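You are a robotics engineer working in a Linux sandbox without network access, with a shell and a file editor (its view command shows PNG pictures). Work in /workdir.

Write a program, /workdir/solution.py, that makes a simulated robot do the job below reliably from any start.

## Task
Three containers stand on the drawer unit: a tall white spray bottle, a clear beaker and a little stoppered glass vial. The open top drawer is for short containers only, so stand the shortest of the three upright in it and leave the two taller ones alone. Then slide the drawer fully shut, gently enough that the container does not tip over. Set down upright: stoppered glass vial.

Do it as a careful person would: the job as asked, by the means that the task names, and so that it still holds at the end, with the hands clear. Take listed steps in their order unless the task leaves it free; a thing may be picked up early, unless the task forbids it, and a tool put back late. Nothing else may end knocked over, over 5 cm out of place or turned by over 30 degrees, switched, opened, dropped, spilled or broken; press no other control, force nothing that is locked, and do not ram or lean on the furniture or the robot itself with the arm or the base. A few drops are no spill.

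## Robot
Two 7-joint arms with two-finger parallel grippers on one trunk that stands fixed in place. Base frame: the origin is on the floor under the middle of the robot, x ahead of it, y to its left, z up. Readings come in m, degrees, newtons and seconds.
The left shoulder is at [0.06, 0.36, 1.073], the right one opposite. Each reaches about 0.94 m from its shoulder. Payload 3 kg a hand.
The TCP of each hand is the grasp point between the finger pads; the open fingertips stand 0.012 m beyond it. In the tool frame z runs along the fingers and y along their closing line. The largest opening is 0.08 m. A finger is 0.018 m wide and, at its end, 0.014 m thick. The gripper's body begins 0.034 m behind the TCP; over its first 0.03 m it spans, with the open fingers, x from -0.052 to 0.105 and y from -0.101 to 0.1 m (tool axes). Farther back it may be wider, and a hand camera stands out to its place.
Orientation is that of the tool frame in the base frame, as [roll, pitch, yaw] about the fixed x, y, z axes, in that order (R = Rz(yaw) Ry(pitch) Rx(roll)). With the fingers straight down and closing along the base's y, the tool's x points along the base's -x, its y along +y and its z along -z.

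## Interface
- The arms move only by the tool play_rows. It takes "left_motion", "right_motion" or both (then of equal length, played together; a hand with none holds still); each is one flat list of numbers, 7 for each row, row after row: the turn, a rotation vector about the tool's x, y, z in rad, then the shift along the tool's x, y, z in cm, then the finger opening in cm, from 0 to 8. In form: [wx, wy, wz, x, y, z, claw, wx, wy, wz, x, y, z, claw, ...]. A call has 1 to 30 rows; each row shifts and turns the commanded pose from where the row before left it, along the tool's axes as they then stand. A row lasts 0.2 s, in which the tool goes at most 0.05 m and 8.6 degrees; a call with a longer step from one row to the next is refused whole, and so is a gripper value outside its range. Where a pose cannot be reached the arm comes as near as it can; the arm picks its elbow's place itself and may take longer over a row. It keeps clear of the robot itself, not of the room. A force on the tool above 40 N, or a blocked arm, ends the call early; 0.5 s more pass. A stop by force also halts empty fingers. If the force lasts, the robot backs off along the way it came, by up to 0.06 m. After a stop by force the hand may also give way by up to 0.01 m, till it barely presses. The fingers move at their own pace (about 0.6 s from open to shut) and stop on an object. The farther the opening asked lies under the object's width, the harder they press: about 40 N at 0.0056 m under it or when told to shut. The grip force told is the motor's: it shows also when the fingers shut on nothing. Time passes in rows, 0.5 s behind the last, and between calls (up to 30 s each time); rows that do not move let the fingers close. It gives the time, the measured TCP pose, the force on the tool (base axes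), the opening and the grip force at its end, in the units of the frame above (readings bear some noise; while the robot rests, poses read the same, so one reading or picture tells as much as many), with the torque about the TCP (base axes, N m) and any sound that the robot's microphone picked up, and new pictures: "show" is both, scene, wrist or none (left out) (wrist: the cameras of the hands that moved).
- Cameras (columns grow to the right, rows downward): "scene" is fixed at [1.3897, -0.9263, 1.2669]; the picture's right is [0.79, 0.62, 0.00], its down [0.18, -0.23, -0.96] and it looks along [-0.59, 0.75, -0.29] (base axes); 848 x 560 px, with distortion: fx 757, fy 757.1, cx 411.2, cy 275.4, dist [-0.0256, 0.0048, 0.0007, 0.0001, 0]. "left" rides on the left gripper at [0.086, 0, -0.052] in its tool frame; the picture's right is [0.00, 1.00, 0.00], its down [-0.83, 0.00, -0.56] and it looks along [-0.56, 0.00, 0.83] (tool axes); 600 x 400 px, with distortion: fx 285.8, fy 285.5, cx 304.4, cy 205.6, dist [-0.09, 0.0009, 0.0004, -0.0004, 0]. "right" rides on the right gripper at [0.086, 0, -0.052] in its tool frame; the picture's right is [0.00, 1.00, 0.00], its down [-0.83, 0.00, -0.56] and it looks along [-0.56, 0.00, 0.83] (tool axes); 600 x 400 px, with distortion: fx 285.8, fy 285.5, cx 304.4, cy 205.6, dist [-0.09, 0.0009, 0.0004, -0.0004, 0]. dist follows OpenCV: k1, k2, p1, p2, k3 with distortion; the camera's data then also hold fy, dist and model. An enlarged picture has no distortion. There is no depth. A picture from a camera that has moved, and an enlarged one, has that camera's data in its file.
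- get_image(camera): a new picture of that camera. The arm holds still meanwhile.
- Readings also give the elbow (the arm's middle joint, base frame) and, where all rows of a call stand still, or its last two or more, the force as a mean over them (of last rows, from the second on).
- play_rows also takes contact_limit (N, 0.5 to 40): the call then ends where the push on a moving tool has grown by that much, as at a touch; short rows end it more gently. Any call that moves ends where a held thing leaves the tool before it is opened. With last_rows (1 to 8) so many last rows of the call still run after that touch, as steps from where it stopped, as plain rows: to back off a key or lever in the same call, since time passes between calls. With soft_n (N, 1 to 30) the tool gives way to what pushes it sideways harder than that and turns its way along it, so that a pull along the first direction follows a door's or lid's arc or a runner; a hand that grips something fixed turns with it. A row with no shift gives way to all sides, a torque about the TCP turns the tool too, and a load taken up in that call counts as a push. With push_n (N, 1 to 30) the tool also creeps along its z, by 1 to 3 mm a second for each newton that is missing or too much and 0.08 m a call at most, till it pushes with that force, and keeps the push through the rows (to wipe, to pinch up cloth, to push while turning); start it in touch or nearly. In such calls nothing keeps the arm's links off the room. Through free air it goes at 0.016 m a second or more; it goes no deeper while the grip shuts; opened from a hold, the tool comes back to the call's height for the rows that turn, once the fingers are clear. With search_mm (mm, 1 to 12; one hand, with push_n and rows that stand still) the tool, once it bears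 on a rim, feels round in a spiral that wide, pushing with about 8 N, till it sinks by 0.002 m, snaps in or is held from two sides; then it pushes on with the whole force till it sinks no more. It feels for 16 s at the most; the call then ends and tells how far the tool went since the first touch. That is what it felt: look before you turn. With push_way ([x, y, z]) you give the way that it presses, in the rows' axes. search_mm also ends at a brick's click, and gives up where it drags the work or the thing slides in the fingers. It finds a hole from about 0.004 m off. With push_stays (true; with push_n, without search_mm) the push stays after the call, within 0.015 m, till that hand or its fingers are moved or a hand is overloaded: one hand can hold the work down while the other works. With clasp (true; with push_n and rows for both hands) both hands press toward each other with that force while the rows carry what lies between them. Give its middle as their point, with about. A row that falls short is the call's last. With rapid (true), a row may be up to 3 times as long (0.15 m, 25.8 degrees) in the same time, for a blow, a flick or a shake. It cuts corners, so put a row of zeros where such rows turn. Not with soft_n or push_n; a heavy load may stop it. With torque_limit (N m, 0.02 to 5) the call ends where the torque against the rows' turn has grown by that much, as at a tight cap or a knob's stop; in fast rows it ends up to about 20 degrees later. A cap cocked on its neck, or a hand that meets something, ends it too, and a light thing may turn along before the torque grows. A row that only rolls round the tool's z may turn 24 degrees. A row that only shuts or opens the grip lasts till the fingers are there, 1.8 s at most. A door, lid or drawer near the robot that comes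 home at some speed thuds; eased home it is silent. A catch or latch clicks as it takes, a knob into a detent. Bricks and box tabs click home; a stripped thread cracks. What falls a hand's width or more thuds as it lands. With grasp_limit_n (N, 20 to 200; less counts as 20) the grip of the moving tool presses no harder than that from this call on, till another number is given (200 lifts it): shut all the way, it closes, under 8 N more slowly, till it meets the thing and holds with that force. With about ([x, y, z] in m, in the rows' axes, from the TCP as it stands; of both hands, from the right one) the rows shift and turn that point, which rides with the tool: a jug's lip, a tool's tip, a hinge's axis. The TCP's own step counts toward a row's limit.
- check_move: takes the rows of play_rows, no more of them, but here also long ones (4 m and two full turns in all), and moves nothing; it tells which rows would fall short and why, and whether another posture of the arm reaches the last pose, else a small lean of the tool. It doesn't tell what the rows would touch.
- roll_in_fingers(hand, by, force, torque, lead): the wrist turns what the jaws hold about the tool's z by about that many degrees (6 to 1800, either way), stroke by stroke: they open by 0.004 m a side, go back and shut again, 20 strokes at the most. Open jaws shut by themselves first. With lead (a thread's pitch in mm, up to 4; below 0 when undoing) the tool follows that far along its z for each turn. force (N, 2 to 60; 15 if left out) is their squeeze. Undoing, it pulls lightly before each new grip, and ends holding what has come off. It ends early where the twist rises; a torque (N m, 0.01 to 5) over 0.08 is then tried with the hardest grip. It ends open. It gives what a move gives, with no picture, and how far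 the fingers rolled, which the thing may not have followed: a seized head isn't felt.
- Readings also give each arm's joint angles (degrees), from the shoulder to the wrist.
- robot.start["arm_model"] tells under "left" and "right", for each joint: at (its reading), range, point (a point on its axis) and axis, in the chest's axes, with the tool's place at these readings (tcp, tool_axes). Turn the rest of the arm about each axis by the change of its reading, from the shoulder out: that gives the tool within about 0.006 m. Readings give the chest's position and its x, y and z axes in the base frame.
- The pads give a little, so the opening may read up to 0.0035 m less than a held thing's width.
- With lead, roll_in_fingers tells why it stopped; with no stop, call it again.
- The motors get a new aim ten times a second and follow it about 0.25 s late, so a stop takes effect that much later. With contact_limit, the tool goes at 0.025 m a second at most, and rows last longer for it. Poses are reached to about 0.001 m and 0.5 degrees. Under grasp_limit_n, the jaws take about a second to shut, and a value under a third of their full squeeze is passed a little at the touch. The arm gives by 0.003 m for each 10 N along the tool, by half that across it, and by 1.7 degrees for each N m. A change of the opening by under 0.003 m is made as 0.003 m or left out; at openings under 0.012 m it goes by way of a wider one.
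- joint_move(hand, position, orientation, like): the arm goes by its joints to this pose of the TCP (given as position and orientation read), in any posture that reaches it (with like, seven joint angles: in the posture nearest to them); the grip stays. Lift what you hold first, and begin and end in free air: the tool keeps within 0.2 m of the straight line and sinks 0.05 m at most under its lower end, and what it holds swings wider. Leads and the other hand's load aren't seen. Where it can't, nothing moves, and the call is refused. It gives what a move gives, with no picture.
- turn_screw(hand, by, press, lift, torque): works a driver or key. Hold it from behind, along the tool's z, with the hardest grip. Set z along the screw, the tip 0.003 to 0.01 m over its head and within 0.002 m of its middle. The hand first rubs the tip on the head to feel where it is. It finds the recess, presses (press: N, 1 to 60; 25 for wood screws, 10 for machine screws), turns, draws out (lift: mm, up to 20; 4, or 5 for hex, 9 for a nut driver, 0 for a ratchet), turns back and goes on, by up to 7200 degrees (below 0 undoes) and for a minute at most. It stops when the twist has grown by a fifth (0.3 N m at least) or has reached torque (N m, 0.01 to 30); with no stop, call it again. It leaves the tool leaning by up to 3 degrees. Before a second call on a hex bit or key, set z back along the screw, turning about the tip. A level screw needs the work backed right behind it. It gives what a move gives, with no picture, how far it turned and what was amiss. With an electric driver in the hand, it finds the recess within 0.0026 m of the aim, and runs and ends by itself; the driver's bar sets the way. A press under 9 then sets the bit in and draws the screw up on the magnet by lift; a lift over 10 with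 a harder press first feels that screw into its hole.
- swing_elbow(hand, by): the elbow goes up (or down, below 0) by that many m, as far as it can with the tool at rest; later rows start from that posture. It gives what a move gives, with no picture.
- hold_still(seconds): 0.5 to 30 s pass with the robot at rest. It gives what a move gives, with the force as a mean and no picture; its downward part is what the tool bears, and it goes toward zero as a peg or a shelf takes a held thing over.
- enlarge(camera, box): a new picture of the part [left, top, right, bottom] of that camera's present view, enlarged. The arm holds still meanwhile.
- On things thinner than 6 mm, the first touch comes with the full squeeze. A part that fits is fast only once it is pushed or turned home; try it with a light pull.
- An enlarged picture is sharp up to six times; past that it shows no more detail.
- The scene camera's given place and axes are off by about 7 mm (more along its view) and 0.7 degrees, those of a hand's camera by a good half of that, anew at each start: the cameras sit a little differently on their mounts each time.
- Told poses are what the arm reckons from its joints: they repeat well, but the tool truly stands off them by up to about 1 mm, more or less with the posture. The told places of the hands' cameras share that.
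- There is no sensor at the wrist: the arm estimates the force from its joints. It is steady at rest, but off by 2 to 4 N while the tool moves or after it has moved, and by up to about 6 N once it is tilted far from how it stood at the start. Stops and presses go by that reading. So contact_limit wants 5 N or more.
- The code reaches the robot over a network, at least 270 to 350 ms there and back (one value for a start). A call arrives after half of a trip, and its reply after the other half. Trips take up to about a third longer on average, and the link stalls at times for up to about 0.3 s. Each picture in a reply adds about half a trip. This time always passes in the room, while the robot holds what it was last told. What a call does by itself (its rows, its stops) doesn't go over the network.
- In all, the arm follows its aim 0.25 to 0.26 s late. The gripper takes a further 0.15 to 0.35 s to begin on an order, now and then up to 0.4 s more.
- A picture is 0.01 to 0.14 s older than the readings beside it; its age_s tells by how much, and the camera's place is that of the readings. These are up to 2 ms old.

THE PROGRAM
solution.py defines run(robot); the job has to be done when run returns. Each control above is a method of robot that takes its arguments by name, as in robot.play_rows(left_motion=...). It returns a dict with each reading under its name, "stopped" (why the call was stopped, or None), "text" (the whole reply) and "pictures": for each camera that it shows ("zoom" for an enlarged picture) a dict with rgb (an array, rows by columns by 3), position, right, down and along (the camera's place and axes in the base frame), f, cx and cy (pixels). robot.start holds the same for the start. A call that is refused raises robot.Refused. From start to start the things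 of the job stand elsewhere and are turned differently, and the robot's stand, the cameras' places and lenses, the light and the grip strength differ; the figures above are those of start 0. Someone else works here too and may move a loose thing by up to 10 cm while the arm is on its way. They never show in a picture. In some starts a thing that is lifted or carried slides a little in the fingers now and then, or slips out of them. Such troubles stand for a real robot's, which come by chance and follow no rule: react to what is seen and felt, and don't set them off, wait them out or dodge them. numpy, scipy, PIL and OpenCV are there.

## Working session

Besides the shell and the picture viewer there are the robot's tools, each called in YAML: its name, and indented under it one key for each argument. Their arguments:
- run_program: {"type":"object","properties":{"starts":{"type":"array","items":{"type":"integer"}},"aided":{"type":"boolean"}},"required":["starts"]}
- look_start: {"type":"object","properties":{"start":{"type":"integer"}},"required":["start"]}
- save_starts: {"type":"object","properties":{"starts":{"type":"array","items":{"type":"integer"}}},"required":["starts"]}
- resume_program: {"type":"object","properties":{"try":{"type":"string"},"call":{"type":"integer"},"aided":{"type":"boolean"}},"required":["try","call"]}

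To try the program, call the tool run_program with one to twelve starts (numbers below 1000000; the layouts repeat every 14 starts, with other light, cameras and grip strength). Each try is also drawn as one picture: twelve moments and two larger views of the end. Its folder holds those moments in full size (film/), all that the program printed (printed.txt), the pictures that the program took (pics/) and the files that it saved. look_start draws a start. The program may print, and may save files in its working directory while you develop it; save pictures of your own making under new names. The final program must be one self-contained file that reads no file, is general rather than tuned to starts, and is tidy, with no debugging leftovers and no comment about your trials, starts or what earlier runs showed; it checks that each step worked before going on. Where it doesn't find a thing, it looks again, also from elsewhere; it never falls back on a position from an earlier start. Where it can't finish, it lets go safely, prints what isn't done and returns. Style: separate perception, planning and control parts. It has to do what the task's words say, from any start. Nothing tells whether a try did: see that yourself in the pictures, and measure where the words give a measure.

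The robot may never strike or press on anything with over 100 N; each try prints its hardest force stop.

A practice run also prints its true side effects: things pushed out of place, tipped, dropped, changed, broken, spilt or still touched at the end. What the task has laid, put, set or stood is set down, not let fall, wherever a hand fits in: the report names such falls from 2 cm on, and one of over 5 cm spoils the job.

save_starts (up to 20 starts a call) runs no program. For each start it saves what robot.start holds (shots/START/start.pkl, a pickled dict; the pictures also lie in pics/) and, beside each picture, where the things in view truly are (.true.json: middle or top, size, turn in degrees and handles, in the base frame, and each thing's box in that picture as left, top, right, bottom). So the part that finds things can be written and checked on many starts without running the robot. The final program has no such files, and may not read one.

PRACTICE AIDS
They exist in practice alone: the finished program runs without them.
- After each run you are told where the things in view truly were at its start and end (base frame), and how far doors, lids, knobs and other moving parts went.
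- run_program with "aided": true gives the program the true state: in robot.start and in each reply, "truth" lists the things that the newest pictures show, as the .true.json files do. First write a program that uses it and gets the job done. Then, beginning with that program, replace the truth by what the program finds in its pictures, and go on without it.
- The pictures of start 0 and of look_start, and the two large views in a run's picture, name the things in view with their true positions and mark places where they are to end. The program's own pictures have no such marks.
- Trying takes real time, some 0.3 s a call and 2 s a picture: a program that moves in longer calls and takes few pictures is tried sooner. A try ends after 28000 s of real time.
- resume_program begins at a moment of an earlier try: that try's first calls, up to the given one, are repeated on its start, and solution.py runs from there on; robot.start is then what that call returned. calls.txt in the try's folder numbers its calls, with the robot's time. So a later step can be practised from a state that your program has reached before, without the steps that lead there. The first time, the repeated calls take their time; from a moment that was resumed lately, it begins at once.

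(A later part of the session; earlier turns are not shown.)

run_program:
  starts: [4200,4201,4202,4203,4204,4205,4206,4207,4208,4209,4210,4211]

```text
start 4200: the program ran to its end; ended at 124 s after 45 calls; force stops 0; side effects: none; picture: runs/026_start4200/film.png
truly, at the start (base frame, m): stoppered vial middle [0.936, 0.267, 0.894], turned -135.0 degrees; top supply unit drawer inside top [0.75, 0.043, 0.728], turned -45.0 degrees; top supply unit drawer middle [0.705, -0.002, 0.744], slid to 0.445 (shut 0.0, open 0.445)
truly, at the end (base frame, m): stoppered vial middle [1.1, 0.323, 0.752], turned -155.0 degrees; top supply unit drawer middle [1.02, 0.313, 0.744], slid to -0.0 (shut 0.0, open 0.445); cleanroom sponge middle [1.059, 0.183, 0.883]; inspection lamp button middle [0.499, -0.685, 1.177], slid to -0.0 (shut 0.0, open 0.004); waste beaker middle [1.135, 0.282, 0.917], turned -135.0 degrees; rubber stopper middle [1.1, 0.323, 0.775], turned -155.0 degrees
truly, parts that move: top supply unit drawer slides from 0 (shut) to 445 (open) mm: 445 at the start, -0 to 445 on the way, -0 at the end; second supply unit drawer slides from 0 (shut) to 445 (open) mm: 0 at the start, 0 to 0 on the way, 0 at the end; third supply unit drawer slides from 0 (shut) to 445 (open) mm: 0 at the start, 0 to 0 on the way, 0 at the end; inspection lamp button slides from 0 (shut) to 4 (open) mm: -0 at the start, -0 to -0 on the way, -0 at the end
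Done: the vial stands in the drawer, and the drawer is shut.

start 4201: the program ran to its end; ended at 124 s after 45 calls; force stops 0; side effects: none; picture: runs/026_start4201/film.png
truly, at the start (base frame, m): stoppered vial middle [0.783, 0.277, 0.894], turned -135.0 degrees; top supply unit drawer inside top [0.68, -0.027, 0.728], turned -45.0 degrees; top supply unit drawer middle [0.634, -0.073, 0.744], slid to 0.445 (shut 0.0, open 0.445); rubber stopper middle [0.783, 0.277, 0.916], turned -135.0 degrees; waste beaker middle [0.983, 0.293, 0.917], turned -135.0 degrees
truly, at the end (base frame, m): stoppered vial middle [1.028, 0.255, 0.752], turned -161.0 degrees; top supply unit drawer middle [0.949, 0.242, 0.744], slid to -0.0 (shut 0.0, open 0.445); cleanroom sponge middle [0.989, 0.112, 0.883]; waste beaker middle [0.983, 0.293, 0.917], turned -135.0 degrees; inspection lamp button middle [0.428, -0.755, 1.177], slid to -0.0 (shut 0.0, open 0.004); rubber stopper middle [1.028, 0.255, 0.775], turned -161.0 degrees
truly, parts that move: top supply unit drawer slides from 0 (shut) to 445 (open) mm: 445 at the start, -0 to 445 on the way, -0 at the end; second supply unit drawer slides from 0 (shut) to 445 (open) mm: 0 at the start, 0 to 0 on the way, 0 at the end; third supply unit drawer slides from 0 (shut) to 445 (open) mm: 0 at the start, 0 to 0 on the way, 0 at the end; inspection lamp button slides from 0 (shut) to 4 (open) mm: -0 at the start, -0 to -0 on the way, -0 at the end
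Done: the vial stands in the drawer, and the drawer is shut.

start 4202: the program ran to its end; ended at 126 s after 45 calls; force stops 0; side effects: none; picture: runs/026_start4202/film.png
truly, at the start (base frame, m): stoppered vial middle [0.772, 0.359, 0.894], turned -135.0 degrees; top supply unit drawer inside top [0.715, 0.008, 0.728], turned -45.0 degrees; top supply unit drawer middle [0.67, -0.037, 0.744], slid to 0.445 (shut 0.0, open 0.445); rubber stopper middle [0.772, 0.359, 0.916], turned -135.0 degrees
truly, at the end (base frame, m): stoppered vial middle [1.065, 0.287, 0.752], turned -165.0 degrees; top supply unit drawer middle [0.984, 0.277, 0.744], slid to -0.0 (shut 0.0, open 0.445); cleanroom sponge middle [1.024, 0.147, 0.883]; waste beaker middle [0.971, 0.375, 0.917], turned -135.0 degrees; inspection lamp button middle [0.464, -0.72, 1.177], slid to -0.0 (shut 0.0, open 0.004); rubber stopper middle [1.065, 0.287, 0.775], turned -165.0 degrees
truly, parts that move: top supply unit drawer slides from 0 (shut) to 445 (open) mm: 445 at the start, -0 to 445 on the way, -0 at the end; second supply unit drawer slides from 0 (shut) to 445 (open) mm: 0 at the start, 0 to 0 on the way, 0 at the end; third supply unit drawer slides from 0 (shut) to 445 (open) mm: 0 at the start, 0 to 0 on the way, 0 at the end; inspection lamp button slides from 0 (shut) to 4 (open) mm: -0 at the start, -0 to -0 on the way, -0 at the end
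Done: the vial stands in the drawer, and the drawer is shut.

start 4203: the program ran to its end; ended at 122 s after 45 calls; force stops 0; side effects: none; picture: runs/026_start4203/film.png
truly, at the start (base frame, m): stoppered vial middle [0.95, 0.252, 0.894], turned -135.0 degrees; top supply unit drawer inside top [0.75, 0.043, 0.728], turned -45.0 degrees; top supply unit drawer middle [0.705, -0.002, 0.744], slid to 0.445 (shut 0.0, open 0.445)
truly, at the end (base frame, m): stoppered vial middle [1.102, 0.323, 0.752], turned -141.0 degrees; top supply unit drawer middle [1.02, 0.313, 0.744], slid to -0.0 (shut 0.0, open 0.445); cleanroom sponge middle [1.059, 0.183, 0.883]; inspection lamp button middle [0.499, -0.685, 1.177], slid to -0.0 (shut 0.0, open 0.004); waste beaker middle [1.15, 0.267, 0.917], turned -135.0 degrees; rubber stopper middle [1.102, 0.323, 0.775], turned -141.0 degrees
truly, parts that move: top supply unit drawer slides from 0 (shut) to 445 (open) mm: 445 at the start, 0 to 445 on the way, -0 at the end; second supply unit drawer slides from 0 (shut) to 445 (open) mm: 0 at the start, 0 to 0 on the way, 0 at the end; third supply unit drawer slides from 0 (shut) to 445 (open) mm: 0 at the start, 0 to 0 on the way, 0 at the end; inspection lamp button slides from 0 (shut) to 4 (open) mm: -0 at the start, -0 to -0 on the way, -0 at the end
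Done: the vial stands in the drawer, and the drawer is shut.

start 4204: the program ran to its end; ended at 127 s after 46 calls; force stops 0; side effects: none; picture: runs/026_start4204/film.png
truly, at the start (base frame, m): stoppered vial middle [0.833, 0.369, 0.894], turned -135.0 degrees; top supply unit drawer inside top [0.75, 0.043, 0.728], turned -45.0 degrees; top supply unit drawer middle [0.705, -0.002, 0.744], slid to 0.445 (shut 0.0, open 0.445); rubber stopper middle [0.833, 0.369, 0.916], turned -135.0 degrees
truly, at the end (base frame, m): stoppered vial middle [1.1, 0.32, 0.752], turned 177.0 degrees; top supply unit drawer middle [1.02, 0.313, 0.744], slid to -0.0 (shut 0.0, open 0.445); cleanroom sponge middle [1.059, 0.183, 0.883]; inspection lamp button middle [0.499, -0.685, 1.177], slid to -0.0 (shut 0.0, open 0.004); waste beaker middle [1.032, 0.385, 0.917], turned -135.0 degrees; rubber stopper middle [1.1, 0.32, 0.775], turned 177.0 degrees
truly, parts that move: top supply unit drawer slides from 0 (shut) to 445 (open) mm: 445 at the start, -0 to 445 on the way, -0 at the end; inspection lamp button slides from 0 (shut) to 4 (open) mm: -0 at the start, -0 to -0 on the way, -0 at the end; second supply unit drawer slides from 0 (shut) to 445 (open) mm: 0 at the start, 0 to 0 on the way, 0 at the end; third supply unit drawer slides from 0 (shut) to 445 (open) mm: 0 at the start, 0 to 0 on the way, 0 at the end
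Done: the vial stands in the drawer, and the drawer is shut.

start 4205: the program ran to its end; ended at 121 s after 41 calls; force stops 0; side effects: none; picture: runs/026_start4205/film.png
truly, at the start (base frame, m): stoppered vial middle [0.936, 0.267, 0.894], turned -135.0 degrees; top supply unit drawer inside top [0.75, 0.043, 0.728], turned -45.0 degrees; top supply unit drawer middle [0.705, -0.002, 0.744], slid to 0.445 (shut 0.0, open 0.445)
truly, at the end (base frame, m): stoppered vial middle [1.105, 0.321, 0.752], turned -166.0 degrees; top supply unit drawer middle [1.02, 0.313, 0.744], slid to -0.0 (shut 0.0, open 0.445); cleanroom sponge middle [1.059, 0.183, 0.883]; inspection lamp button middle [0.499, -0.685, 1.177], slid to -0.0 (shut 0.0, open 0.004); waste beaker middle [1.135, 0.282, 0.917], turned -135.0 degrees; rubber stopper middle [1.105, 0.321, 0.775], turned -166.0 degrees
truly, parts that move: top supply unit drawer slides from 0 (shut) to 445 (open) mm: 445 at the start, -0 to 445 on the way, -0 at the end; second supply unit drawer slides from 0 (shut) to 445 (open) mm: 0 at the start, 0 to 0 on the way, 0 at the end; third supply unit drawer slides from 0 (shut) to 445 (open) mm: 0 at the start, 0 to 0 on the way, 0 at the end; inspection lamp button slides from 0 (shut) to 4 (open) mm: -0 at the start, -0 to -0 on the way, -0 at the end
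Done: the vial stands in the drawer, and the drawer is shut.

start 4206: the program ran to its end; ended at 124 s after 46 calls; force stops 0; side effects: none; picture: runs/026_start4206/film.png
truly, at the start (base frame, m): stoppered vial middle [0.776, 0.214, 0.894], turned -135.0 degrees; top supply unit drawer inside top [0.68, -0.098, 0.728], turned -45.0 degrees; top supply unit drawer middle [0.634, -0.143, 0.744], slid to 0.445 (shut 0.0, open 0.445); rubber stopper middle [0.776, 0.214, 0.916], turned -135.0 degrees
truly, at the end (base frame, m): stoppered vial middle [1.005, 0.151, 0.752], turned -163.0 degrees; top supply unit drawer middle [0.949, 0.171, 0.744], slid to -0.0 (shut 0.0, open 0.445); cleanroom sponge middle [0.989, 0.041, 0.883]; waste beaker middle [0.975, 0.23, 0.917], turned -135.0 degrees; rubber stopper middle [1.005, 0.151, 0.775], turned -163.0 degrees
truly, parts that move: top supply unit drawer slides from 0 (shut) to 445 (open) mm: 445 at the start, 0 to 445 on the way, -0 at the end; second supply unit drawer slides from 0 (shut) to 445 (open) mm: 0 at the start, 0 to 0 on the way, 0 at the end; third supply unit drawer slides from 0 (shut) to 445 (open) mm: 0 at the start, 0 to 0 on the way, 0 at the end
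Done: the vial stands in the drawer, and the drawer is shut.

start 4207: the program ran to its end; ended at 122 s after 46 calls; force stops 0; side effects: none; picture: runs/026_start4207/film.png
truly, at the start (base frame, m): stoppered vial middle [0.796, 0.123, 0.894], turned -135.0 degrees; top supply unit drawer inside top [0.609, -0.098, 0.728], turned -45.0 degrees; top supply unit drawer middle [0.564, -0.143, 0.744], slid to 0.445 (shut 0.0, open 0.445); rubber stopper middle [0.796, 0.123, 0.916], turned -135.0 degrees; cleanroom sponge middle [0.918, 0.041, 0.883]; waste beaker middle [0.995, 0.139, 0.917], turned -135.0 degrees; funnel middle [0.985, 0.341, 0.932], turned -115.0 degrees
truly, at the end (base frame, m): stoppered vial middle [0.931, 0.156, 0.752], turned -161.0 degrees; top supply unit drawer middle [0.878, 0.171, 0.744], slid to -0.0 (shut 0.0, open 0.445); cleanroom sponge middle [0.918, 0.041, 0.883]; waste beaker middle [0.995, 0.139, 0.917], turned -135.0 degrees; rubber stopper middle [0.931, 0.156, 0.775], turned -161.0 degrees
truly, parts that move: top supply unit drawer slides from 0 (shut) to 445 (open) mm: 445 at the start, -0 to 445 on the way, -0 at the end; second supply unit drawer slides from 0 (shut) to 445 (open) mm: 0 at the start, 0 to 0 on the way, 0 at the end; alcohol spray bottle trigger turns from 0 (shut) to 20 (open) degrees: -0 at the start, -0 to -0 on the way, -0 at the end; third supply unit drawer slides from 0 (shut) to 445 (open) mm: 0 at the start, 0 to 0 on the way, 0 at the end
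Done: the vial stands in the drawer, and the drawer is shut.

start 4208: the program ran to its end; ended at 120 s after 45 calls; force stops 0; side effects: none; picture: runs/026_start4208/film.png
truly, at the start (base frame, m): stoppered vial middle [0.838, 0.202, 0.894], turned -135.0 degrees; top supply unit drawer inside top [0.68, -0.098, 0.728], turned -45.0 degrees; top supply unit drawer middle [0.634, -0.144, 0.744], slid to 0.445 (shut 0.0, open 0.445)
truly, at the end (base frame, m): stoppered vial middle [1.033, 0.178, 0.752], turned -158.0 degrees; top supply unit drawer middle [0.949, 0.171, 0.744], slid to -0.0 (shut 0.0, open 0.445); cleanroom sponge middle [0.989, 0.041, 0.883]; waste beaker middle [1.037, 0.217, 0.917], turned -135.0 degrees; rubber stopper middle [1.033, 0.178, 0.775], turned -158.0 degrees
truly, parts that move: top supply unit drawer slides from 0 (shut) to 445 (open) mm: 445 at the start, 0 to 445 on the way, -0 at the end; second supply unit drawer slides from 0 (shut) to 445 (open) mm: 0 at the start, 0 to 0 on the way, 0 at the end; third supply unit drawer slides from 0 (shut) to 445 (open) mm: 0 at the start, 0 to 0 on the way, 0 at the end
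Done: the vial stands in the drawer, and the drawer is shut.

start 4209: the program ran to its end; ended at 117 s after 39 calls; force stops 0; side effects: none; picture: runs/026_start4209/film.png
truly, at the start (base frame, m): stoppered vial middle [0.437, 0.8, 0.894], turned -90.0 degrees; top supply unit drawer inside top [0.5, 0.511, 0.728], turned 0.0 degrees; top supply unit drawer middle [0.5, 0.447, 0.744], slid to 0.445 (shut 0.0, open 0.445); rubber stopper middle [0.437, 0.8, 0.916], turned -90.0 degrees; cleanroom sponge middle [0.62, 0.828, 0.883]
truly, at the end (base frame, m): stoppered vial middle [0.598, 0.878, 0.752], turned -148.0 degrees; top supply unit drawer middle [0.5, 0.892, 0.744], slid to -0.0 (shut 0.0, open 0.445); cleanroom sponge middle [0.62, 0.828, 0.883]; waste beaker middle [0.567, 0.952, 0.917], turned -90.0 degrees; rubber stopper middle [0.598, 0.878, 0.775], turned -148.0 degrees; inspection lamp button middle [0.837, -0.181, 1.177], slid to -0.0 (shut 0.0, open 0.004)
truly, parts that move: top supply unit drawer slides from 0 (shut) to 445 (open) mm: 445 at the start, 0 to 445 on the way, -0 at the end; second supply unit drawer slides from 0 (shut) to 445 (open) mm: 0 at the start, 0 to 0 on the way, 0 at the end; third supply unit drawer slides from 0 (shut) to 445 (open) mm: 0 at the start, 0 to 0 on the way, 0 at the end; inspection lamp button slides from 0 (shut) to 4 (open) mm: -0 at the start, -0 to -0 on the way, -0 at the end
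Done: the vial stands in the drawer, and the drawer is shut.

start 4210: the program ran to its end; ended at 124 s after 45 calls; force stops 0; side effects: none; picture: runs/026_start4210/film.png
truly, at the start (base frame, m): stoppered vial middle [0.915, 0.349, 0.894], turned -135.0 degrees; top supply unit drawer inside top [0.75, 0.043, 0.728], turned -45.0 degrees; top supply unit drawer middle [0.705, -0.002, 0.744], slid to 0.445 (shut 0.0, open 0.445); rubber stopper middle [0.915, 0.349, 0.916], turned -135.0 degrees
truly, at the end (base frame, m): stoppered vial middle [1.104, 0.321, 0.752], turned -160.0 degrees; top supply unit drawer middle [1.02, 0.313, 0.744], slid to -0.0 (shut 0.0, open 0.445); cleanroom sponge middle [1.059, 0.183, 0.883]; inspection lamp button middle [0.499, -0.685, 1.177], slid to -0.0 (shut 0.0, open 0.004); waste beaker middle [1.114, 0.365, 0.917], turned -135.0 degrees; rubber stopper middle [1.104, 0.321, 0.775], turned -160.0 degrees
truly, parts that move: top supply unit drawer slides from 0 (shut) to 445 (open) mm: 445 at the start, -0 to 445 on the way, -0 at the end; second supply unit drawer slides from 0 (shut) to 445 (open) mm: 0 at the start, 0 to 0 on the way, 0 at the end; third supply unit drawer slides from 0 (shut) to 445 (open) mm: 0 at the start, 0 to 0 on the way, 0 at the end; inspection lamp button slides from 0 (shut) to 4 (open) mm: -0 at the start, -0 to -0 on the way, -0 at the end
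Done: the vial stands in the drawer, and the drawer is shut.

start 4211: the program ran to its end; ended at 121 s after 42 calls; force stops 0; side effects: none; picture: runs/026_start4211/film.png
truly, at the start (base frame, m): stoppered vial middle [0.695, 0.224, 0.894], turned -135.0 degrees; top supply unit drawer inside top [0.609, -0.098, 0.728], turned -45.0 degrees; top supply unit drawer middle [0.564, -0.144, 0.744], slid to 0.445 (shut 0.0, open 0.445); rubber stopper middle [0.695, 0.224, 0.916], turned -135.0 degrees
truly, at the end (base frame, m): stoppered vial middle [0.935, 0.153, 0.752], turned -166.0 degrees; top supply unit drawer middle [0.878, 0.171, 0.744], slid to -0.0 (shut 0.0, open 0.445); cleanroom sponge middle [0.918, 0.041, 0.883]; waste beaker middle [0.894, 0.24, 0.917], turned -135.0 degrees; rubber stopper middle [0.935, 0.153, 0.775], turned -166.0 degrees
truly, parts that move: top supply unit drawer slides from 0 (shut) to 445 (open) mm: 445 at the start, 0 to 445 on the way, -0 at the end; second supply unit drawer slides from 0 (shut) to 445 (open) mm: 0 at the start, 0 to 0 on the way, 0 at the end; third supply unit drawer slides from 0 (shut) to 445 (open) mm: 0 at the start, 0 to 0 on the way, 0 at the end
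Done: the vial stands in the drawer, and the drawer is shut.
```

run_program:
  starts: [4212,4213,280003,280017,280000,280005,280012,280010,280009,280007,280002,280031]

```text
start 4212: the program ran to its end; ended at 123 s after 45 calls; force stops 0; side effects: none; picture: runs/027_start4212/film.png
truly, at the start (base frame, m): stoppered vial middle [0.933, 0.269, 0.894], turned -135.0 degrees; top supply unit drawer inside top [0.75, 0.043, 0.728], turned -45.0 degrees; top supply unit drawer middle [0.705, -0.002, 0.744], slid to 0.445 (shut 0.0, open 0.445)
truly, at the end (base frame, m): stoppered vial middle [1.102, 0.322, 0.752], turned -155.0 degrees; top supply unit drawer middle [1.02, 0.313, 0.744], slid to -0.0 (shut 0.0, open 0.445); cleanroom sponge middle [1.059, 0.183, 0.883]; inspection lamp button middle [0.499, -0.685, 1.177], slid to -0.0 (shut 0.0, open 0.004); waste beaker middle [1.132, 0.285, 0.917], turned -135.0 degrees; rubber stopper middle [1.102, 0.322, 0.775], turned -155.0 degrees
truly, parts that move: top supply unit drawer slides from 0 (shut) to 445 (open) mm: 445 at the start, -0 to 445 on the way, -0 at the end; second supply unit drawer slides from 0 (shut) to 445 (open) mm: 0 at the start, 0 to 0 on the way, 0 at the end; third supply unit drawer slides from 0 (shut) to 445 (open) mm: 0 at the start, 0 to 0 on the way, 0 at the end; inspection lamp button slides from 0 (shut) to 4 (open) mm: -0 at the start, -0 to -0 on the way, -0 at the end
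Done: the vial stands in the drawer, and the drawer is shut.

start 4213: the program ran to its end; ended at 149 s after 59 calls; force stops 0; side effects: none; picture: runs/027_start4213/film.png
truly, at the start (base frame, m): stoppered vial middle [0.782, 0.137, 0.894], turned -135.0 degrees; top supply unit drawer inside top [0.609, -0.098, 0.728], turned -45.0 degrees; top supply unit drawer middle [0.564, -0.143, 0.744], slid to 0.445 (shut 0.0, open 0.445); rubber stopper middle [0.782, 0.137, 0.916], turned -135.0 degrees; cleanroom sponge middle [0.918, 0.041, 0.883]; waste beaker middle [0.981, 0.153, 0.917], turned -135.0 degrees
truly, at the end (base frame, m): stoppered vial middle [0.932, 0.152, 0.752], turned -155.0 degrees; top supply unit drawer middle [0.878, 0.171, 0.744], slid to -0.0 (shut 0.0, open 0.445); cleanroom sponge middle [0.918, 0.041, 0.883]; waste beaker middle [0.981, 0.153, 0.917], turned -135.0 degrees; rubber stopper middle [0.932, 0.152, 0.775], turned -155.0 degrees
truly, parts that move: top supply unit drawer slides from 0 (shut) to 445 (open) mm: 445 at the start, -0 to 445 on the way, -0 at the end; second supply unit drawer slides from 0 (shut) to 445 (open) mm: 0 at the start, 0 to 0 on the way, 0 at the end; third supply unit drawer slides from 0 (shut) to 445 (open) mm: 0 at the start, 0 to 0 on the way, 0 at the end
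Looking again: the vial slid in the fingers.
Done: the vial stands in the drawer, and the drawer is shut.

start 280003: the program ran to its end; ended at 145 s after 59 calls; force stops 0; side effects: none; picture: runs/027_start280003/film.png
truly, at the start (base frame, m): stoppered vial middle [0.95, 0.252, 0.894], turned -135.0 degrees; top supply unit drawer inside top [0.75, 0.043, 0.728], turned -45.0 degrees; top supply unit drawer middle [0.705, -0.002, 0.744], slid to 0.445 (shut 0.0, open 0.445)
truly, at the end (base frame, m): stoppered vial middle [1.102, 0.321, 0.752], turned -141.0 degrees; top supply unit drawer middle [1.02, 0.313, 0.744], slid to -0.0 (shut 0.0, open 0.445); cleanroom sponge middle [1.059, 0.183, 0.883]; inspection lamp button middle [0.499, -0.685, 1.177], slid to -0.0 (shut 0.0, open 0.004); waste beaker middle [1.15, 0.267, 0.917], turned -135.0 degrees; rubber stopper middle [1.102, 0.321, 0.775], turned -141.0 degrees
truly, parts that move: top supply unit drawer slides from 0 (shut) to 445 (open) mm: 445 at the start, -0 to 445 on the way, -0 at the end; second supply unit drawer slides from 0 (shut) to 445 (open) mm: 0 at the start, 0 to 0 on the way, 0 at the end; third supply unit drawer slides from 0 (shut) to 445 (open) mm: 0 at the start, 0 to 0 on the way, 0 at the end; inspection lamp button slides from 0 (shut) to 4 (open) mm: -0 at the start, -0 to -0 on the way, -0 at the end
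Looking again: the vial slid in the fingers.
Done: the vial stands in the drawer, and the drawer is shut.

start 280017: the program ran to its end; ended at 122 s after 45 calls; force stops 0; side effects: none; picture: runs/027_start280017/film.png
truly, at the start (base frame, m): stoppered vial middle [0.95, 0.252, 0.894], turned -135.0 degrees; top supply unit drawer inside top [0.75, 0.043, 0.728], turned -45.0 degrees; top supply unit drawer middle [0.705, -0.002, 0.744], slid to 0.445 (shut 0.0, open 0.445)
truly, at the end (base frame, m): stoppered vial middle [1.103, 0.322, 0.752], turned -164.0 degrees; top supply unit drawer middle [1.02, 0.313, 0.744], slid to -0.0 (shut 0.0, open 0.445); cleanroom sponge middle [1.059, 0.183, 0.883]; inspection lamp button middle [0.499, -0.685, 1.177], slid to -0.0 (shut 0.0, open 0.004); waste beaker middle [1.15, 0.267, 0.917], turned -135.0 degrees; rubber stopper middle [1.103, 0.322, 0.775], turned -164.0 degrees
truly, parts that move: top supply unit drawer slides from 0 (shut) to 445 (open) mm: 445 at the start, -0 to 445 on the way, -0 at the end; second supply unit drawer slides from 0 (shut) to 445 (open) mm: 0 at the start, 0 to 0 on the way, 0 at the end; third supply unit drawer slides from 0 (shut) to 445 (open) mm: 0 at the start, 0 to 0 on the way, 0 at the end; inspection lamp button slides from 0 (shut) to 4 (open) mm: -0 at the start, -0 to -0 on the way, -0 at the end
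Done: the vial stands in the drawer, and the drawer is shut.

start 280000: the program ran to its end; ended at 124 s after 45 calls; force stops 0; side effects: none; picture: runs/027_start280000/film.png
truly, at the start (base frame, m): stoppered vial middle [0.935, 0.267, 0.894], turned -135.0 degrees; top supply unit drawer inside top [0.75, 0.043, 0.728], turned -45.0 degrees; top supply unit drawer middle [0.705, -0.002, 0.744], slid to 0.445 (shut 0.0, open 0.445); rubber stopper middle [0.935, 0.267, 0.916], turned -135.0 degrees
truly, at the end (base frame, m): stoppered vial middle [1.105, 0.322, 0.752], turned -153.0 degrees; top supply unit drawer middle [1.02, 0.313, 0.744], slid to -0.0 (shut 0.0, open 0.445); cleanroom sponge middle [1.059, 0.183, 0.883]; inspection lamp button middle [0.499, -0.685, 1.177], slid to -0.0 (shut 0.0, open 0.004); waste beaker middle [1.135, 0.282, 0.917], turned -135.0 degrees; rubber stopper middle [1.105, 0.322, 0.775], turned -153.0 degrees
truly, parts that move: top supply unit drawer slides from 0 (shut) to 445 (open) mm: 445 at the start, 0 to 445 on the way, -0 at the end; second supply unit drawer slides from 0 (shut) to 445 (open) mm: 0 at the start, 0 to 0 on the way, 0 at the end; third supply unit drawer slides from 0 (shut) to 445 (open) mm: 0 at the start, 0 to 0 on the way, 0 at the end; inspection lamp button slides from 0 (shut) to 4 (open) mm: -0 at the start, -0 to -0 on the way, -0 at the end
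Done: the vial stands in the drawer, and the drawer is shut.

start 280005: the program ran to its end; ended at 123 s after 45 calls; force stops 0; side effects: none; picture: runs/027_start280005/film.png
truly, at the start (base frame, m): stoppered vial middle [0.936, 0.267, 0.894], turned -135.0 degrees; top supply unit drawer inside top [0.75, 0.043, 0.728], turned -45.0 degrees; top supply unit drawer middle [0.705, -0.002, 0.744], slid to 0.445 (shut 0.0, open 0.445)
truly, at the end (base frame, m): stoppered vial middle [1.103, 0.323, 0.752], turned -152.0 degrees; top supply unit drawer middle [1.02, 0.313, 0.744], slid to -0.0 (shut 0.0, open 0.445); cleanroom sponge middle [1.059, 0.183, 0.883]; inspection lamp button middle [0.499, -0.685, 1.177], slid to -0.0 (shut 0.0, open 0.004); waste beaker middle [1.135, 0.282, 0.917], turned -135.0 degrees; rubber stopper middle [1.103, 0.323, 0.775], turned -152.0 degrees
truly, parts that move: top supply unit drawer slides from 0 (shut) to 445 (open) mm: 445 at the start, 0 to 445 on the way, -0 at the end; second supply unit drawer slides from 0 (shut) to 445 (open) mm: 0 at the start, 0 to 0 on the way, 0 at the end; third supply unit drawer slides from 0 (shut) to 445 (open) mm: 0 at the start, 0 to 0 on the way, 0 at the end; inspection lamp button slides from 0 (shut) to 4 (open) mm: -0 at the start, -0 to -0 on the way, -0 at the end
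Done: the vial stands in the drawer, and the drawer is shut.

start 280012: the program ran to its end; ended at 125 s after 45 calls; force stops 0; side effects: none; picture: runs/027_start280012/film.png
truly, at the start (base frame, m): stoppered vial middle [0.933, 0.27, 0.894], turned -135.0 degrees; top supply unit drawer inside top [0.75, 0.043, 0.728], turned -45.0 degrees; top supply unit drawer middle [0.705, -0.002, 0.744], slid to 0.445 (shut 0.0, open 0.445)
truly, at the end (base frame, m): stoppered vial middle [1.102, 0.322, 0.752], turned -155.0 degrees; top supply unit drawer middle [1.02, 0.313, 0.744], slid to -0.0 (shut 0.0, open 0.445); cleanroom sponge middle [1.059, 0.183, 0.883]; inspection lamp button middle [0.499, -0.685, 1.177], slid to -0.0 (shut 0.0, open 0.004); waste beaker middle [1.132, 0.285, 0.917], turned -135.0 degrees; rubber stopper middle [1.102, 0.322, 0.775], turned -155.0 degrees
truly, parts that move: top supply unit drawer slides from 0 (shut) to 445 (open) mm: 445 at the start, -0 to 445 on the way, -0 at the end; second supply unit drawer slides from 0 (shut) to 445 (open) mm: 0 at the start, 0 to 0 on the way, 0 at the end; third supply unit drawer slides from 0 (shut) to 445 (open) mm: 0 at the start, 0 to 0 on the way, 0 at the end; inspection lamp button slides from 0 (shut) to 4 (open) mm: -0 at the start, -0 to -0 on the way, -0 at the end
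Done: the vial stands in the drawer, and the drawer is shut.

start 280010: the program ran to its end; ended at 119 s after 41 calls; force stops 0; side effects: none; picture: runs/027_start280010/film.png
truly, at the start (base frame, m): stoppered vial middle [0.915, 0.349, 0.894], turned -135.0 degrees; top supply unit drawer inside top [0.75, 0.043, 0.728], turned -45.0 degrees; top supply unit drawer middle [0.705, -0.002, 0.744], slid to 0.445 (shut 0.0, open 0.445)
truly, at the end (base frame, m): stoppered vial middle [1.098, 0.324, 0.752], turned -171.0 degrees; top supply unit drawer middle [1.02, 0.313, 0.744], slid to -0.0 (shut 0.0, open 0.445); cleanroom sponge middle [1.059, 0.183, 0.883]; inspection lamp button middle [0.499, -0.685, 1.177], slid to -0.0 (shut 0.0, open 0.004); waste beaker middle [1.114, 0.365, 0.917], turned -135.0 degrees; rubber stopper middle [1.098, 0.324, 0.775], turned -171.0 degrees
truly, parts that move: top supply unit drawer slides from 0 (shut) to 445 (open) mm: 445 at the start, -0 to 445 on the way, -0 at the end; second supply unit drawer slides from 0 (shut) to 445 (open) mm: 0 at the start, 0 to 0 on the way, 0 at the end; third supply unit drawer slides from 0 (shut) to 445 (open) mm: 0 at the start, 0 to 0 on the way, 0 at the end; inspection lamp button slides from 0 (shut) to 4 (open) mm: -0 at the start, -0 to -0 on the way, -0 at the end
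Done: the vial stands in the drawer, and the drawer is shut.

start 280009: the program ran to its end; ended at 117 s after 39 calls; force stops 0; side effects: none; picture: runs/027_start280009/film.png
truly, at the start (base frame, m): stoppered vial middle [0.437, 0.8, 0.894], turned -90.0 degrees; top supply unit drawer inside top [0.5, 0.511, 0.728], turned 0.0 degrees; top supply unit drawer middle [0.5, 0.447, 0.744], slid to 0.445 (shut 0.0, open 0.445); rubber stopper middle [0.437, 0.8, 0.916], turned -90.0 degrees
truly, at the end (base frame, m): stoppered vial middle [0.602, 0.875, 0.752], turned -149.0 degrees; top supply unit drawer middle [0.5, 0.892, 0.744], slid to -0.0 (shut 0.0, open 0.445); cleanroom sponge middle [0.62, 0.828, 0.883]; rubber stopper middle [0.602, 0.875, 0.775], turned -149.0 degrees; waste beaker middle [0.567, 0.952, 0.917], turned -90.0 degrees; inspection lamp button middle [0.837, -0.181, 1.177], slid to -0.0 (shut 0.0, open 0.004)
truly, parts that move: top supply unit drawer slides from 0 (shut) to 445 (open) mm: 445 at the start, -0 to 445 on the way, -0 at the end; digital scale tare button slides from 0 (shut) to 2 (open) mm: -0 at the start, -0 to -0 on the way, -0 at the end; second supply unit drawer slides from 0 (shut) to 445 (open) mm: 0 at the start, 0 to 0 on the way, 0 at the end; inspection lamp button slides from 0 (shut) to 4 (open) mm: -0 at the start, -0 to -0 on the way, -0 at the end
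Done: the vial stands in the drawer, and the drawer is shut.

start 280007: the program ran to its end; ended at 125 s after 46 calls; force stops 0; side effects: none; picture: runs/027_start280007/film.png
truly, at the start (base frame, m): stoppered vial middle [0.796, 0.123, 0.894], turned -135.0 degrees; top supply unit drawer inside top [0.609, -0.098, 0.728], turned -45.0 degrees; top supply unit drawer middle [0.564, -0.144, 0.744], slid to 0.445 (shut 0.0, open 0.445); rubber stopper middle [0.796, 0.123, 0.916], turned -135.0 degrees; cleanroom sponge middle [0.918, 0.041, 0.883]
truly, at the end (base frame, m): stoppered vial middle [0.933, 0.152, 0.752], turned -159.0 degrees; top supply unit drawer middle [0.878, 0.171, 0.744], slid to -0.0 (shut 0.0, open 0.445); cleanroom sponge middle [0.918, 0.041, 0.883]; waste beaker middle [0.995, 0.138, 0.917], turned -135.0 degrees; rubber stopper middle [0.933, 0.152, 0.775], turned -159.0 degrees
truly, parts that move: top supply unit drawer slides from 0 (shut) to 445 (open) mm: 445 at the start, -0 to 445 on the way, -0 at the end
Done: the vial stands in the drawer, and the drawer is shut.

start 280002: the program ran to its end; ended at 124 s after 45 calls; force stops 0; side effects: none; picture: runs/027_start280002/film.png
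truly, at the start (base frame, m): stoppered vial middle [0.772, 0.359, 0.894], turned -135.0 degrees; top supply unit drawer inside top [0.715, 0.008, 0.728], turned -45.0 degrees; top supply unit drawer middle [0.67, -0.037, 0.744], slid to 0.445 (shut 0.0, open 0.445); rubber stopper middle [0.772, 0.359, 0.916], turned -135.0 degrees
truly, at the end (base frame, m): stoppered vial middle [1.061, 0.288, 0.752], turned -165.0 degrees; top supply unit drawer middle [0.984, 0.277, 0.744], slid to -0.0 (shut 0.0, open 0.445); cleanroom sponge middle [1.024, 0.147, 0.883]; waste beaker middle [0.971, 0.375, 0.917], turned -135.0 degrees; inspection lamp button middle [0.464, -0.72, 1.177], slid to -0.0 (shut 0.0, open 0.004); rubber stopper middle [1.061, 0.288, 0.775], turned -165.0 degrees
truly, parts that move: top supply unit drawer slides from 0 (shut) to 445 (open) mm: 445 at the start, -0 to 445 on the way, -0 at the end; second supply unit drawer slides from 0 (shut) to 445 (open) mm: 0 at the start, 0 to 0 on the way, 0 at the end; inspection lamp button slides from 0 (shut) to 4 (open) mm: -0 at the start, -0 to -0 on the way, -0 at the end
Done: the vial stands in the drawer, and the drawer is shut.

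start 280031: the program ran to its end; ended at 126 s after 45 calls; force stops 0; side effects: none; picture: runs/027_start280031/film.png
truly, at the start (base frame, m): stoppered vial middle [0.95, 0.252, 0.894], turned -135.0 degrees; top supply unit drawer inside top [0.75, 0.043, 0.728], turned -45.0 degrees; top supply unit drawer middle [0.705, -0.002, 0.744], slid to 0.445 (shut 0.0, open 0.445)
truly, at the end (base frame, m): stoppered vial middle [1.102, 0.322, 0.752], turned -154.0 degrees; top supply unit drawer middle [1.02, 0.313, 0.744], slid to -0.0 (shut 0.0, open 0.445); cleanroom sponge middle [1.059, 0.183, 0.883]; inspection lamp button middle [0.499, -0.685, 1.177], slid to -0.0 (shut 0.0, open 0.004); waste beaker middle [1.15, 0.267, 0.917], turned -135.0 degrees; rubber stopper middle [1.102, 0.322, 0.775], turned -154.0 degrees
truly, parts that move: top supply unit drawer slides from 0 (shut) to 445 (open) mm: 445 at the start, -0 to 445 on the way, -0 at the end; second supply unit drawer slides from 0 (shut) to 445 (open) mm: 0 at the start, 0 to 0 on the way, 0 at the end; third supply unit drawer slides from 0 (shut) to 445 (open) mm: 0 at the start, 0 to 0 on the way, 0 at the end; inspection lamp button slides from 0 (shut) to 4 (open) mm: -0 at the start, -0 to -0 on the way, -0 at the end
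Done: the vial stands in the drawer, and the drawer is shut.
```

run_program:
  starts: [910000,910001,910003,910004,910006,910008,910009,910011,910012,910013,910017,910019]

```text
start 910000: the program ran to its end; ended at 123 s after 45 calls; force stops 0; side effects: none; picture: runs/028_start910000/film.png
truly, at the start (base frame, m): stoppered vial middle [0.935, 0.267, 0.894], turned -135.0 degrees; top supply unit drawer inside top [0.75, 0.043, 0.728], turned -45.0 degrees; top supply unit drawer middle [0.705, -0.002, 0.744], slid to 0.445 (shut 0.0, open 0.445)
truly, at the end (base frame, m): stoppered vial middle [1.105, 0.322, 0.752], turned -155.0 degrees; top supply unit drawer middle [1.02, 0.313, 0.744], slid to -0.0 (shut 0.0, open 0.445); cleanroom sponge middle [1.059, 0.183, 0.883]; inspection lamp button middle [0.499, -0.685, 1.177], slid to -0.0 (shut 0.0, open 0.004); waste beaker middle [1.135, 0.282, 0.917], turned -135.0 degrees; rubber stopper middle [1.105, 0.322, 0.775], turned -155.0 degrees
truly, parts that move: top supply unit drawer slides from 0 (shut) to 445 (open) mm: 445 at the start, -0 to 445 on the way, -0 at the end; inspection lamp button slides from 0 (shut) to 4 (open) mm: -0 at the start, -0 to -0 on the way, -0 at the end
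Done: the vial stands in the drawer, and the drawer is shut.

start 910001: the program ran to its end; ended at 153 s after 59 calls; force stops 0; side effects: none; picture: runs/028_start910001/film.png
truly, at the start (base frame, m): stoppered vial middle [0.783, 0.277, 0.894], turned -135.0 degrees; top supply unit drawer inside top [0.68, -0.028, 0.728], turned -45.0 degrees; top supply unit drawer middle [0.634, -0.073, 0.744], slid to 0.445 (shut 0.0, open 0.445); rubber stopper middle [0.783, 0.277, 0.916], turned -135.0 degrees
truly, at the end (base frame, m): stoppered vial middle [1.028, 0.252, 0.752], turned -148.0 degrees; top supply unit drawer middle [0.949, 0.242, 0.744], slid to -0.0 (shut 0.0, open 0.445); cleanroom sponge middle [0.989, 0.112, 0.883]; waste beaker middle [0.983, 0.293, 0.917], turned -135.0 degrees; inspection lamp button middle [0.428, -0.755, 1.177], slid to -0.0 (shut 0.0, open 0.004); rubber stopper middle [1.028, 0.252, 0.775], turned -148.0 degrees
truly, parts that move: top supply unit drawer slides from 0 (shut) to 445 (open) mm: 445 at the start, -0 to 445 on the way, -0 at the end; second supply unit drawer slides from 0 (shut) to 445 (open) mm: 0 at the start, 0 to 0 on the way, 0 at the end; third supply unit drawer slides from 0 (shut) to 445 (open) mm: 0 at the start, 0 to 0 on the way, 0 at the end; inspection lamp button slides from 0 (shut) to 4 (open) mm: -0 at the start, -0 to -0 on the way, -0 at the end
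Looking again: the vial slid in the fingers.
Done: the vial stands in the drawer, and the drawer is shut.

start 910003: the program ran to its end; ended at 122 s after 41 calls; force stops 0; side effects: none; picture: runs/028_start910003/film.png
truly, at the start (base frame, m): stoppered vial middle [0.95, 0.252, 0.894], turned -135.0 degrees; top supply unit drawer inside top [0.75, 0.043, 0.728], turned -45.0 degrees; top supply unit drawer middle [0.705, -0.002, 0.744], slid to 0.445 (shut 0.0, open 0.445); rubber stopper middle [0.95, 0.252, 0.916], turned -135.0 degrees
truly, at the end (base frame, m): stoppered vial middle [1.102, 0.321, 0.752], turned -154.0 degrees; top supply unit drawer middle [1.02, 0.313, 0.744], slid to -0.0 (shut 0.0, open 0.445); cleanroom sponge middle [1.059, 0.183, 0.883]; inspection lamp button middle [0.499, -0.685, 1.177], slid to -0.0 (shut 0.0, open 0.004); waste beaker middle [1.15, 0.267, 0.917], turned -135.0 degrees; rubber stopper middle [1.102, 0.321, 0.775], turned -154.0 degrees
truly, parts that move: top supply unit drawer slides from 0 (shut) to 445 (open) mm: 445 at the start, 0 to 445 on the way, -0 at the end; second supply unit drawer slides from 0 (shut) to 445 (open) mm: 0 at the start, 0 to 0 on the way, 0 at the end; third supply unit drawer slides from 0 (shut) to 445 (open) mm: 0 at the start, 0 to 0 on the way, 0 at the end; inspection lamp button slides from 0 (shut) to 4 (open) mm: -0 at the start, -0 to -0 on the way, -0 at the end
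Done: the vial stands in the drawer, and the drawer is shut.

start 910004: the program ran to its end; ended at 119 s after 41 calls; force stops 0; side effects: none; picture: runs/028_start910004/film.png
truly, at the start (base frame, m): stoppered vial middle [0.833, 0.369, 0.894], turned -135.0 degrees; top supply unit drawer inside top [0.75, 0.043, 0.728], turned -45.0 degrees; top supply unit drawer middle [0.705, -0.002, 0.744], slid to 0.445 (shut 0.0, open 0.445)
truly, at the end (base frame, m): stoppered vial middle [1.1, 0.322, 0.752], turned -176.0 degrees; top supply unit drawer middle [1.02, 0.313, 0.744], slid to -0.0 (shut 0.0, open 0.445); cleanroom sponge middle [1.059, 0.183, 0.883]; inspection lamp button middle [0.499, -0.685, 1.177], slid to -0.0 (shut 0.0, open 0.004); waste beaker middle [1.032, 0.385, 0.917], turned -135.0 degrees; rubber stopper middle [1.1, 0.322, 0.775], turned -176.0 degrees
truly, parts that move: top supply unit drawer slides from 0 (shut) to 445 (open) mm: 445 at the start, -0 to 445 on the way, -0 at the end; second supply unit drawer slides from 0 (shut) to 445 (open) mm: 0 at the start, 0 to 0 on the way, 0 at the end; third supply unit drawer slides from 0 (shut) to 445 (open) mm: 0 at the start, 0 to 0 on the way, 0 at the end; inspection lamp button slides from 0 (shut) to 4 (open) mm: -0 at the start, -0 to -0 on the way, -0 at the end
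Done: the vial stands in the drawer, and the drawer is shut.

start 910006: the program ran to its end; ended at 123 s after 45 calls; force stops 0; side effects: none; picture: runs/028_start910006/film.png
truly, at the start (base frame, m): stoppered vial middle [0.776, 0.214, 0.894], turned -135.0 degrees; top supply unit drawer inside top [0.68, -0.098, 0.728], turned -45.0 degrees; top supply unit drawer middle [0.634, -0.143, 0.744], slid to 0.445 (shut 0.0, open 0.445); rubber stopper middle [0.776, 0.214, 0.916], turned -135.0 degrees; waste beaker middle [0.975, 0.23, 0.917], turned -135.0 degrees; funnel middle [0.964, 0.432, 0.932], turned -115.0 degrees
truly, at the end (base frame, m): stoppered vial middle [1.03, 0.179, 0.752], turned -160.0 degrees; top supply unit drawer middle [0.949, 0.171, 0.744], slid to -0.0 (shut 0.0, open 0.445); cleanroom sponge middle [0.989, 0.041, 0.883]; waste beaker middle [0.975, 0.23, 0.917], turned -135.0 degrees; rubber stopper middle [1.03, 0.179, 0.775], turned -160.0 degrees
truly, parts that move: top supply unit drawer slides from 0 (shut) to 445 (open) mm: 445 at the start, -0 to 445 on the way, -0 at the end
Done: the vial stands in the drawer, and the drawer is shut.

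start 910008: the program ran to its end; ended at 124 s after 46 calls; force stops 0; side effects: none; picture: runs/028_start910008/film.png
truly, at the start (base frame, m): stoppered vial middle [0.838, 0.202, 0.894], turned -135.0 degrees; top supply unit drawer inside top [0.68, -0.098, 0.728], turned -45.0 degrees; top supply unit drawer middle [0.634, -0.143, 0.744], slid to 0.445 (shut 0.0, open 0.445); rubber stopper middle [0.838, 0.202, 0.916], turned -135.0 degrees
truly, at the end (base frame, m): stoppered vial middle [1.0, 0.153, 0.752], turned -162.0 degrees; top supply unit drawer middle [0.949, 0.171, 0.744], slid to -0.0 (shut 0.0, open 0.445); cleanroom sponge middle [0.989, 0.041, 0.883]; rubber stopper middle [1.0, 0.153, 0.775], turned -162.0 degrees; waste beaker middle [1.037, 0.217, 0.917], turned -135.0 degrees
truly, parts that move: top supply unit drawer slides from 0 (shut) to 445 (open) mm: 445 at the start, 0 to 445 on the way, -0 at the end; second supply unit drawer slides from 0 (shut) to 445 (open) mm: 0 at the start, 0 to 0 on the way, 0 at the end; third supply unit drawer slides from 0 (shut) to 445 (open) mm: 0 at the start, 0 to 0 on the way, 0 at the end
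Done: the vial stands in the drawer, and the drawer is shut.

start 910009: the program ran to its end; ended at 123 s after 40 calls; force stops 0; side effects: none; picture: runs/028_start910009/film.png
truly, at the start (base frame, m): stoppered vial middle [0.437, 0.8, 0.894], turned -90.0 degrees; top supply unit drawer inside top [0.5, 0.511, 0.728], turned 0.0 degrees; top supply unit drawer middle [0.5, 0.447, 0.744], slid to 0.445 (shut 0.0, open 0.445); rubber stopper middle [0.437, 0.8, 0.916], turned -90.0 degrees
truly, at the end (base frame, m): stoppered vial middle [0.601, 0.875, 0.752], turned -150.0 degrees; top supply unit drawer middle [0.5, 0.892, 0.744], slid to -0.0 (shut 0.0, open 0.445); cleanroom sponge middle [0.62, 0.828, 0.883]; rubber stopper middle [0.601, 0.875, 0.775], turned -150.0 degrees; waste beaker middle [0.567, 0.952, 0.917], turned -90.0 degrees; inspection lamp button middle [0.837, -0.181, 1.177], slid to -0.0 (shut 0.0, open 0.004)
truly, parts that move: top supply unit drawer slides from 0 (shut) to 445 (open) mm: 445 at the start, -0 to 445 on the way, -0 at the end; digital scale tare button slides from 0 (shut) to 2 (open) mm: -0 at the start, -0 to -0 on the way, -0 at the end; inspection lamp button slides from 0 (shut) to 4 (open) mm: -0 at the start, -0 to -0 on the way, -0 at the end
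Done: the vial stands in the drawer, and the drawer is shut.

start 910011: the program ran to its end; ended at 128 s after 46 calls; force stops 0; side effects: none; picture: runs/028_start910011/film.png
truly, at the start (base frame, m): stoppered vial middle [0.695, 0.224, 0.894], turned -135.0 degrees; top supply unit drawer inside top [0.609, -0.098, 0.728], turned -45.0 degrees; top supply unit drawer middle [0.564, -0.144, 0.744], slid to 0.445 (shut 0.0, open 0.445); rubber stopper middle [0.695, 0.224, 0.916], turned -135.0 degrees; waste beaker middle [0.894, 0.24, 0.917], turned -135.0 degrees
truly, at the end (base frame, m): stoppered vial middle [0.935, 0.155, 0.752], turned -162.0 degrees; top supply unit drawer middle [0.878, 0.171, 0.744], slid to -0.0 (shut 0.0, open 0.445); cleanroom sponge middle [0.918, 0.041, 0.883]; waste beaker middle [0.894, 0.24, 0.917], turned -135.0 degrees; rubber stopper middle [0.935, 0.155, 0.775], turned -162.0 degrees
truly, parts that move: top supply unit drawer slides from 0 (shut) to 445 (open) mm: 445 at the start, 0 to 445 on the way, -0 at the end; second supply unit drawer slides from 0 (shut) to 445 (open) mm: 0 at the start, 0 to 0 on the way, 0 at the end; third supply unit drawer slides from 0 (shut) to 445 (open) mm: 0 at the start, 0 to 0 on the way, 0 at the end
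Done: the vial stands in the drawer, and the drawer is shut.

start 910012: the program ran to its end; ended at 123 s after 45 calls; force stops 0; side effects: none; picture: runs/028_start910012/film.png
truly, at the start (base frame, m): stoppered vial middle [0.933, 0.27, 0.894], turned -135.0 degrees; top supply unit drawer inside top [0.75, 0.043, 0.728], turned -45.0 degrees; top supply unit drawer middle [0.705, -0.002, 0.744], slid to 0.445 (shut 0.0, open 0.445); rubber stopper middle [0.933, 0.27, 0.916], turned -135.0 degrees
truly, at the end (base frame, m): stoppered vial middle [1.101, 0.325, 0.752], turned -155.0 degrees; top supply unit drawer middle [1.02, 0.313, 0.744], slid to -0.0 (shut 0.0, open 0.445); cleanroom sponge middle [1.059, 0.183, 0.883]; inspection lamp button middle [0.499, -0.685, 1.177], slid to -0.0 (shut 0.0, open 0.004); waste beaker middle [1.132, 0.285, 0.917], turned -135.0 degrees; rubber stopper middle [1.101, 0.325, 0.775], turned -155.0 degrees
truly, parts that move: top supply unit drawer slides from 0 (shut) to 445 (open) mm: 445 at the start, 0 to 445 on the way, -0 at the end; second supply unit drawer slides from 0 (shut) to 445 (open) mm: 0 at the start, 0 to 0 on the way, 0 at the end; third supply unit drawer slides from 0 (shut) to 445 (open) mm: 0 at the start, 0 to 0 on the way, 0 at the end; inspection lamp button slides from 0 (shut) to 4 (open) mm: -0 at the start, -0 to -0 on the way, -0 at the end
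Done: the vial stands in the drawer, and the drawer is shut.

start 910013: the program ran to its end; ended at 123 s after 42 calls; force stops 0; side effects: none; picture: runs/028_start910013/film.png
truly, at the start (base frame, m): stoppered vial middle [0.782, 0.137, 0.894], turned -135.0 degrees; top supply unit drawer inside top [0.609, -0.098, 0.728], turned -45.0 degrees; top supply unit drawer middle [0.564, -0.143, 0.744], slid to 0.445 (shut 0.0, open 0.445); rubber stopper middle [0.782, 0.137, 0.916], turned -135.0 degrees
truly, at the end (base frame, m): stoppered vial middle [0.934, 0.153, 0.752], turned -160.0 degrees; top supply unit drawer middle [0.878, 0.171, 0.744], slid to -0.0 (shut 0.0, open 0.445); cleanroom sponge middle [0.918, 0.041, 0.883]; waste beaker middle [0.981, 0.153, 0.917], turned -135.0 degrees; rubber stopper middle [0.934, 0.153, 0.775], turned -160.0 degrees
truly, parts that move: top supply unit drawer slides from 0 (shut) to 445 (open) mm: 445 at the start, 0 to 445 on the way, -0 at the end; second supply unit drawer slides from 0 (shut) to 445 (open) mm: 0 at the start, 0 to 0 on the way, 0 at the end; third supply unit drawer slides from 0 (shut) to 445 (open) mm: 0 at the start, 0 to 0 on the way, 0 at the end
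Done: the vial stands in the drawer, and the drawer is shut.

start 910017: the program ran to its end; ended at 124 s after 45 calls; force stops 0; side effects: none; picture: runs/028_start910017/film.png
truly, at the start (base frame, m): stoppered vial middle [0.95, 0.252, 0.894], turned -135.0 degrees; top supply unit drawer inside top [0.75, 0.043, 0.728], turned -45.0 degrees; top supply unit drawer middle [0.705, -0.002, 0.744], slid to 0.445 (shut 0.0, open 0.445)
truly, at the end (base frame, m): stoppered vial middle [1.103, 0.321, 0.752], turned -154.0 degrees; top supply unit drawer middle [1.02, 0.313, 0.744], slid to -0.0 (shut 0.0, open 0.445); cleanroom sponge middle [1.059, 0.183, 0.883]; inspection lamp button middle [0.499, -0.685, 1.177], slid to -0.0 (shut 0.0, open 0.004); waste beaker middle [1.15, 0.267, 0.917], turned -135.0 degrees; rubber stopper middle [1.103, 0.321, 0.775], turned -154.0 degrees
truly, parts that move: top supply unit drawer slides from 0 (shut) to 445 (open) mm: 445 at the start, 0 to 445 on the way, -0 at the end; second supply unit drawer slides from 0 (shut) to 445 (open) mm: 0 at the start, 0 to 0 on the way, 0 at the end; third supply unit drawer slides from 0 (shut) to 445 (open) mm: 0 at the start, 0 to 0 on the way, 0 at the end; inspection lamp button slides from 0 (shut) to 4 (open) mm: -0 at the start, -0 to -0 on the way, -0 at the end
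Done: the vial stands in the drawer, and the drawer is shut.

start 910019: the program ran to its end; ended at 124 s after 45 calls; force stops 0; side effects: none; picture: runs/028_start910019/film.png
truly, at the start (base frame, m): stoppered vial middle [0.935, 0.267, 0.894], turned -135.0 degrees; top supply unit drawer inside top [0.75, 0.043, 0.728], turned -45.0 degrees; top supply unit drawer middle [0.705, -0.002, 0.744], slid to 0.445 (shut 0.0, open 0.445)
truly, at the end (base frame, m): stoppered vial middle [1.101, 0.323, 0.752], turned -152.0 degrees; top supply unit drawer middle [1.02, 0.313, 0.744], slid to -0.0 (shut 0.0, open 0.445); cleanroom sponge middle [1.059, 0.183, 0.883]; inspection lamp button middle [0.499, -0.685, 1.177], slid to -0.0 (shut 0.0, open 0.004); waste beaker middle [1.135, 0.282, 0.917], turned -135.0 degrees; rubber stopper middle [1.101, 0.323, 0.775], turned -152.0 degrees
truly, parts that move: top supply unit drawer slides from 0 (shut) to 445 (open) mm: 445 at the start, -0 to 445 on the way, -0 at the end; inspection lamp button slides from 0 (shut) to 4 (open) mm: -0 at the start, -0 to -0 on the way, -0 at the end; alcohol spray bottle trigger turns from 0 (shut) to 20 (open) degrees: -0 at the start, -0 to -0 on the way, -0 at the end
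Done: the vial stands in the drawer, and the drawer is shut.
```

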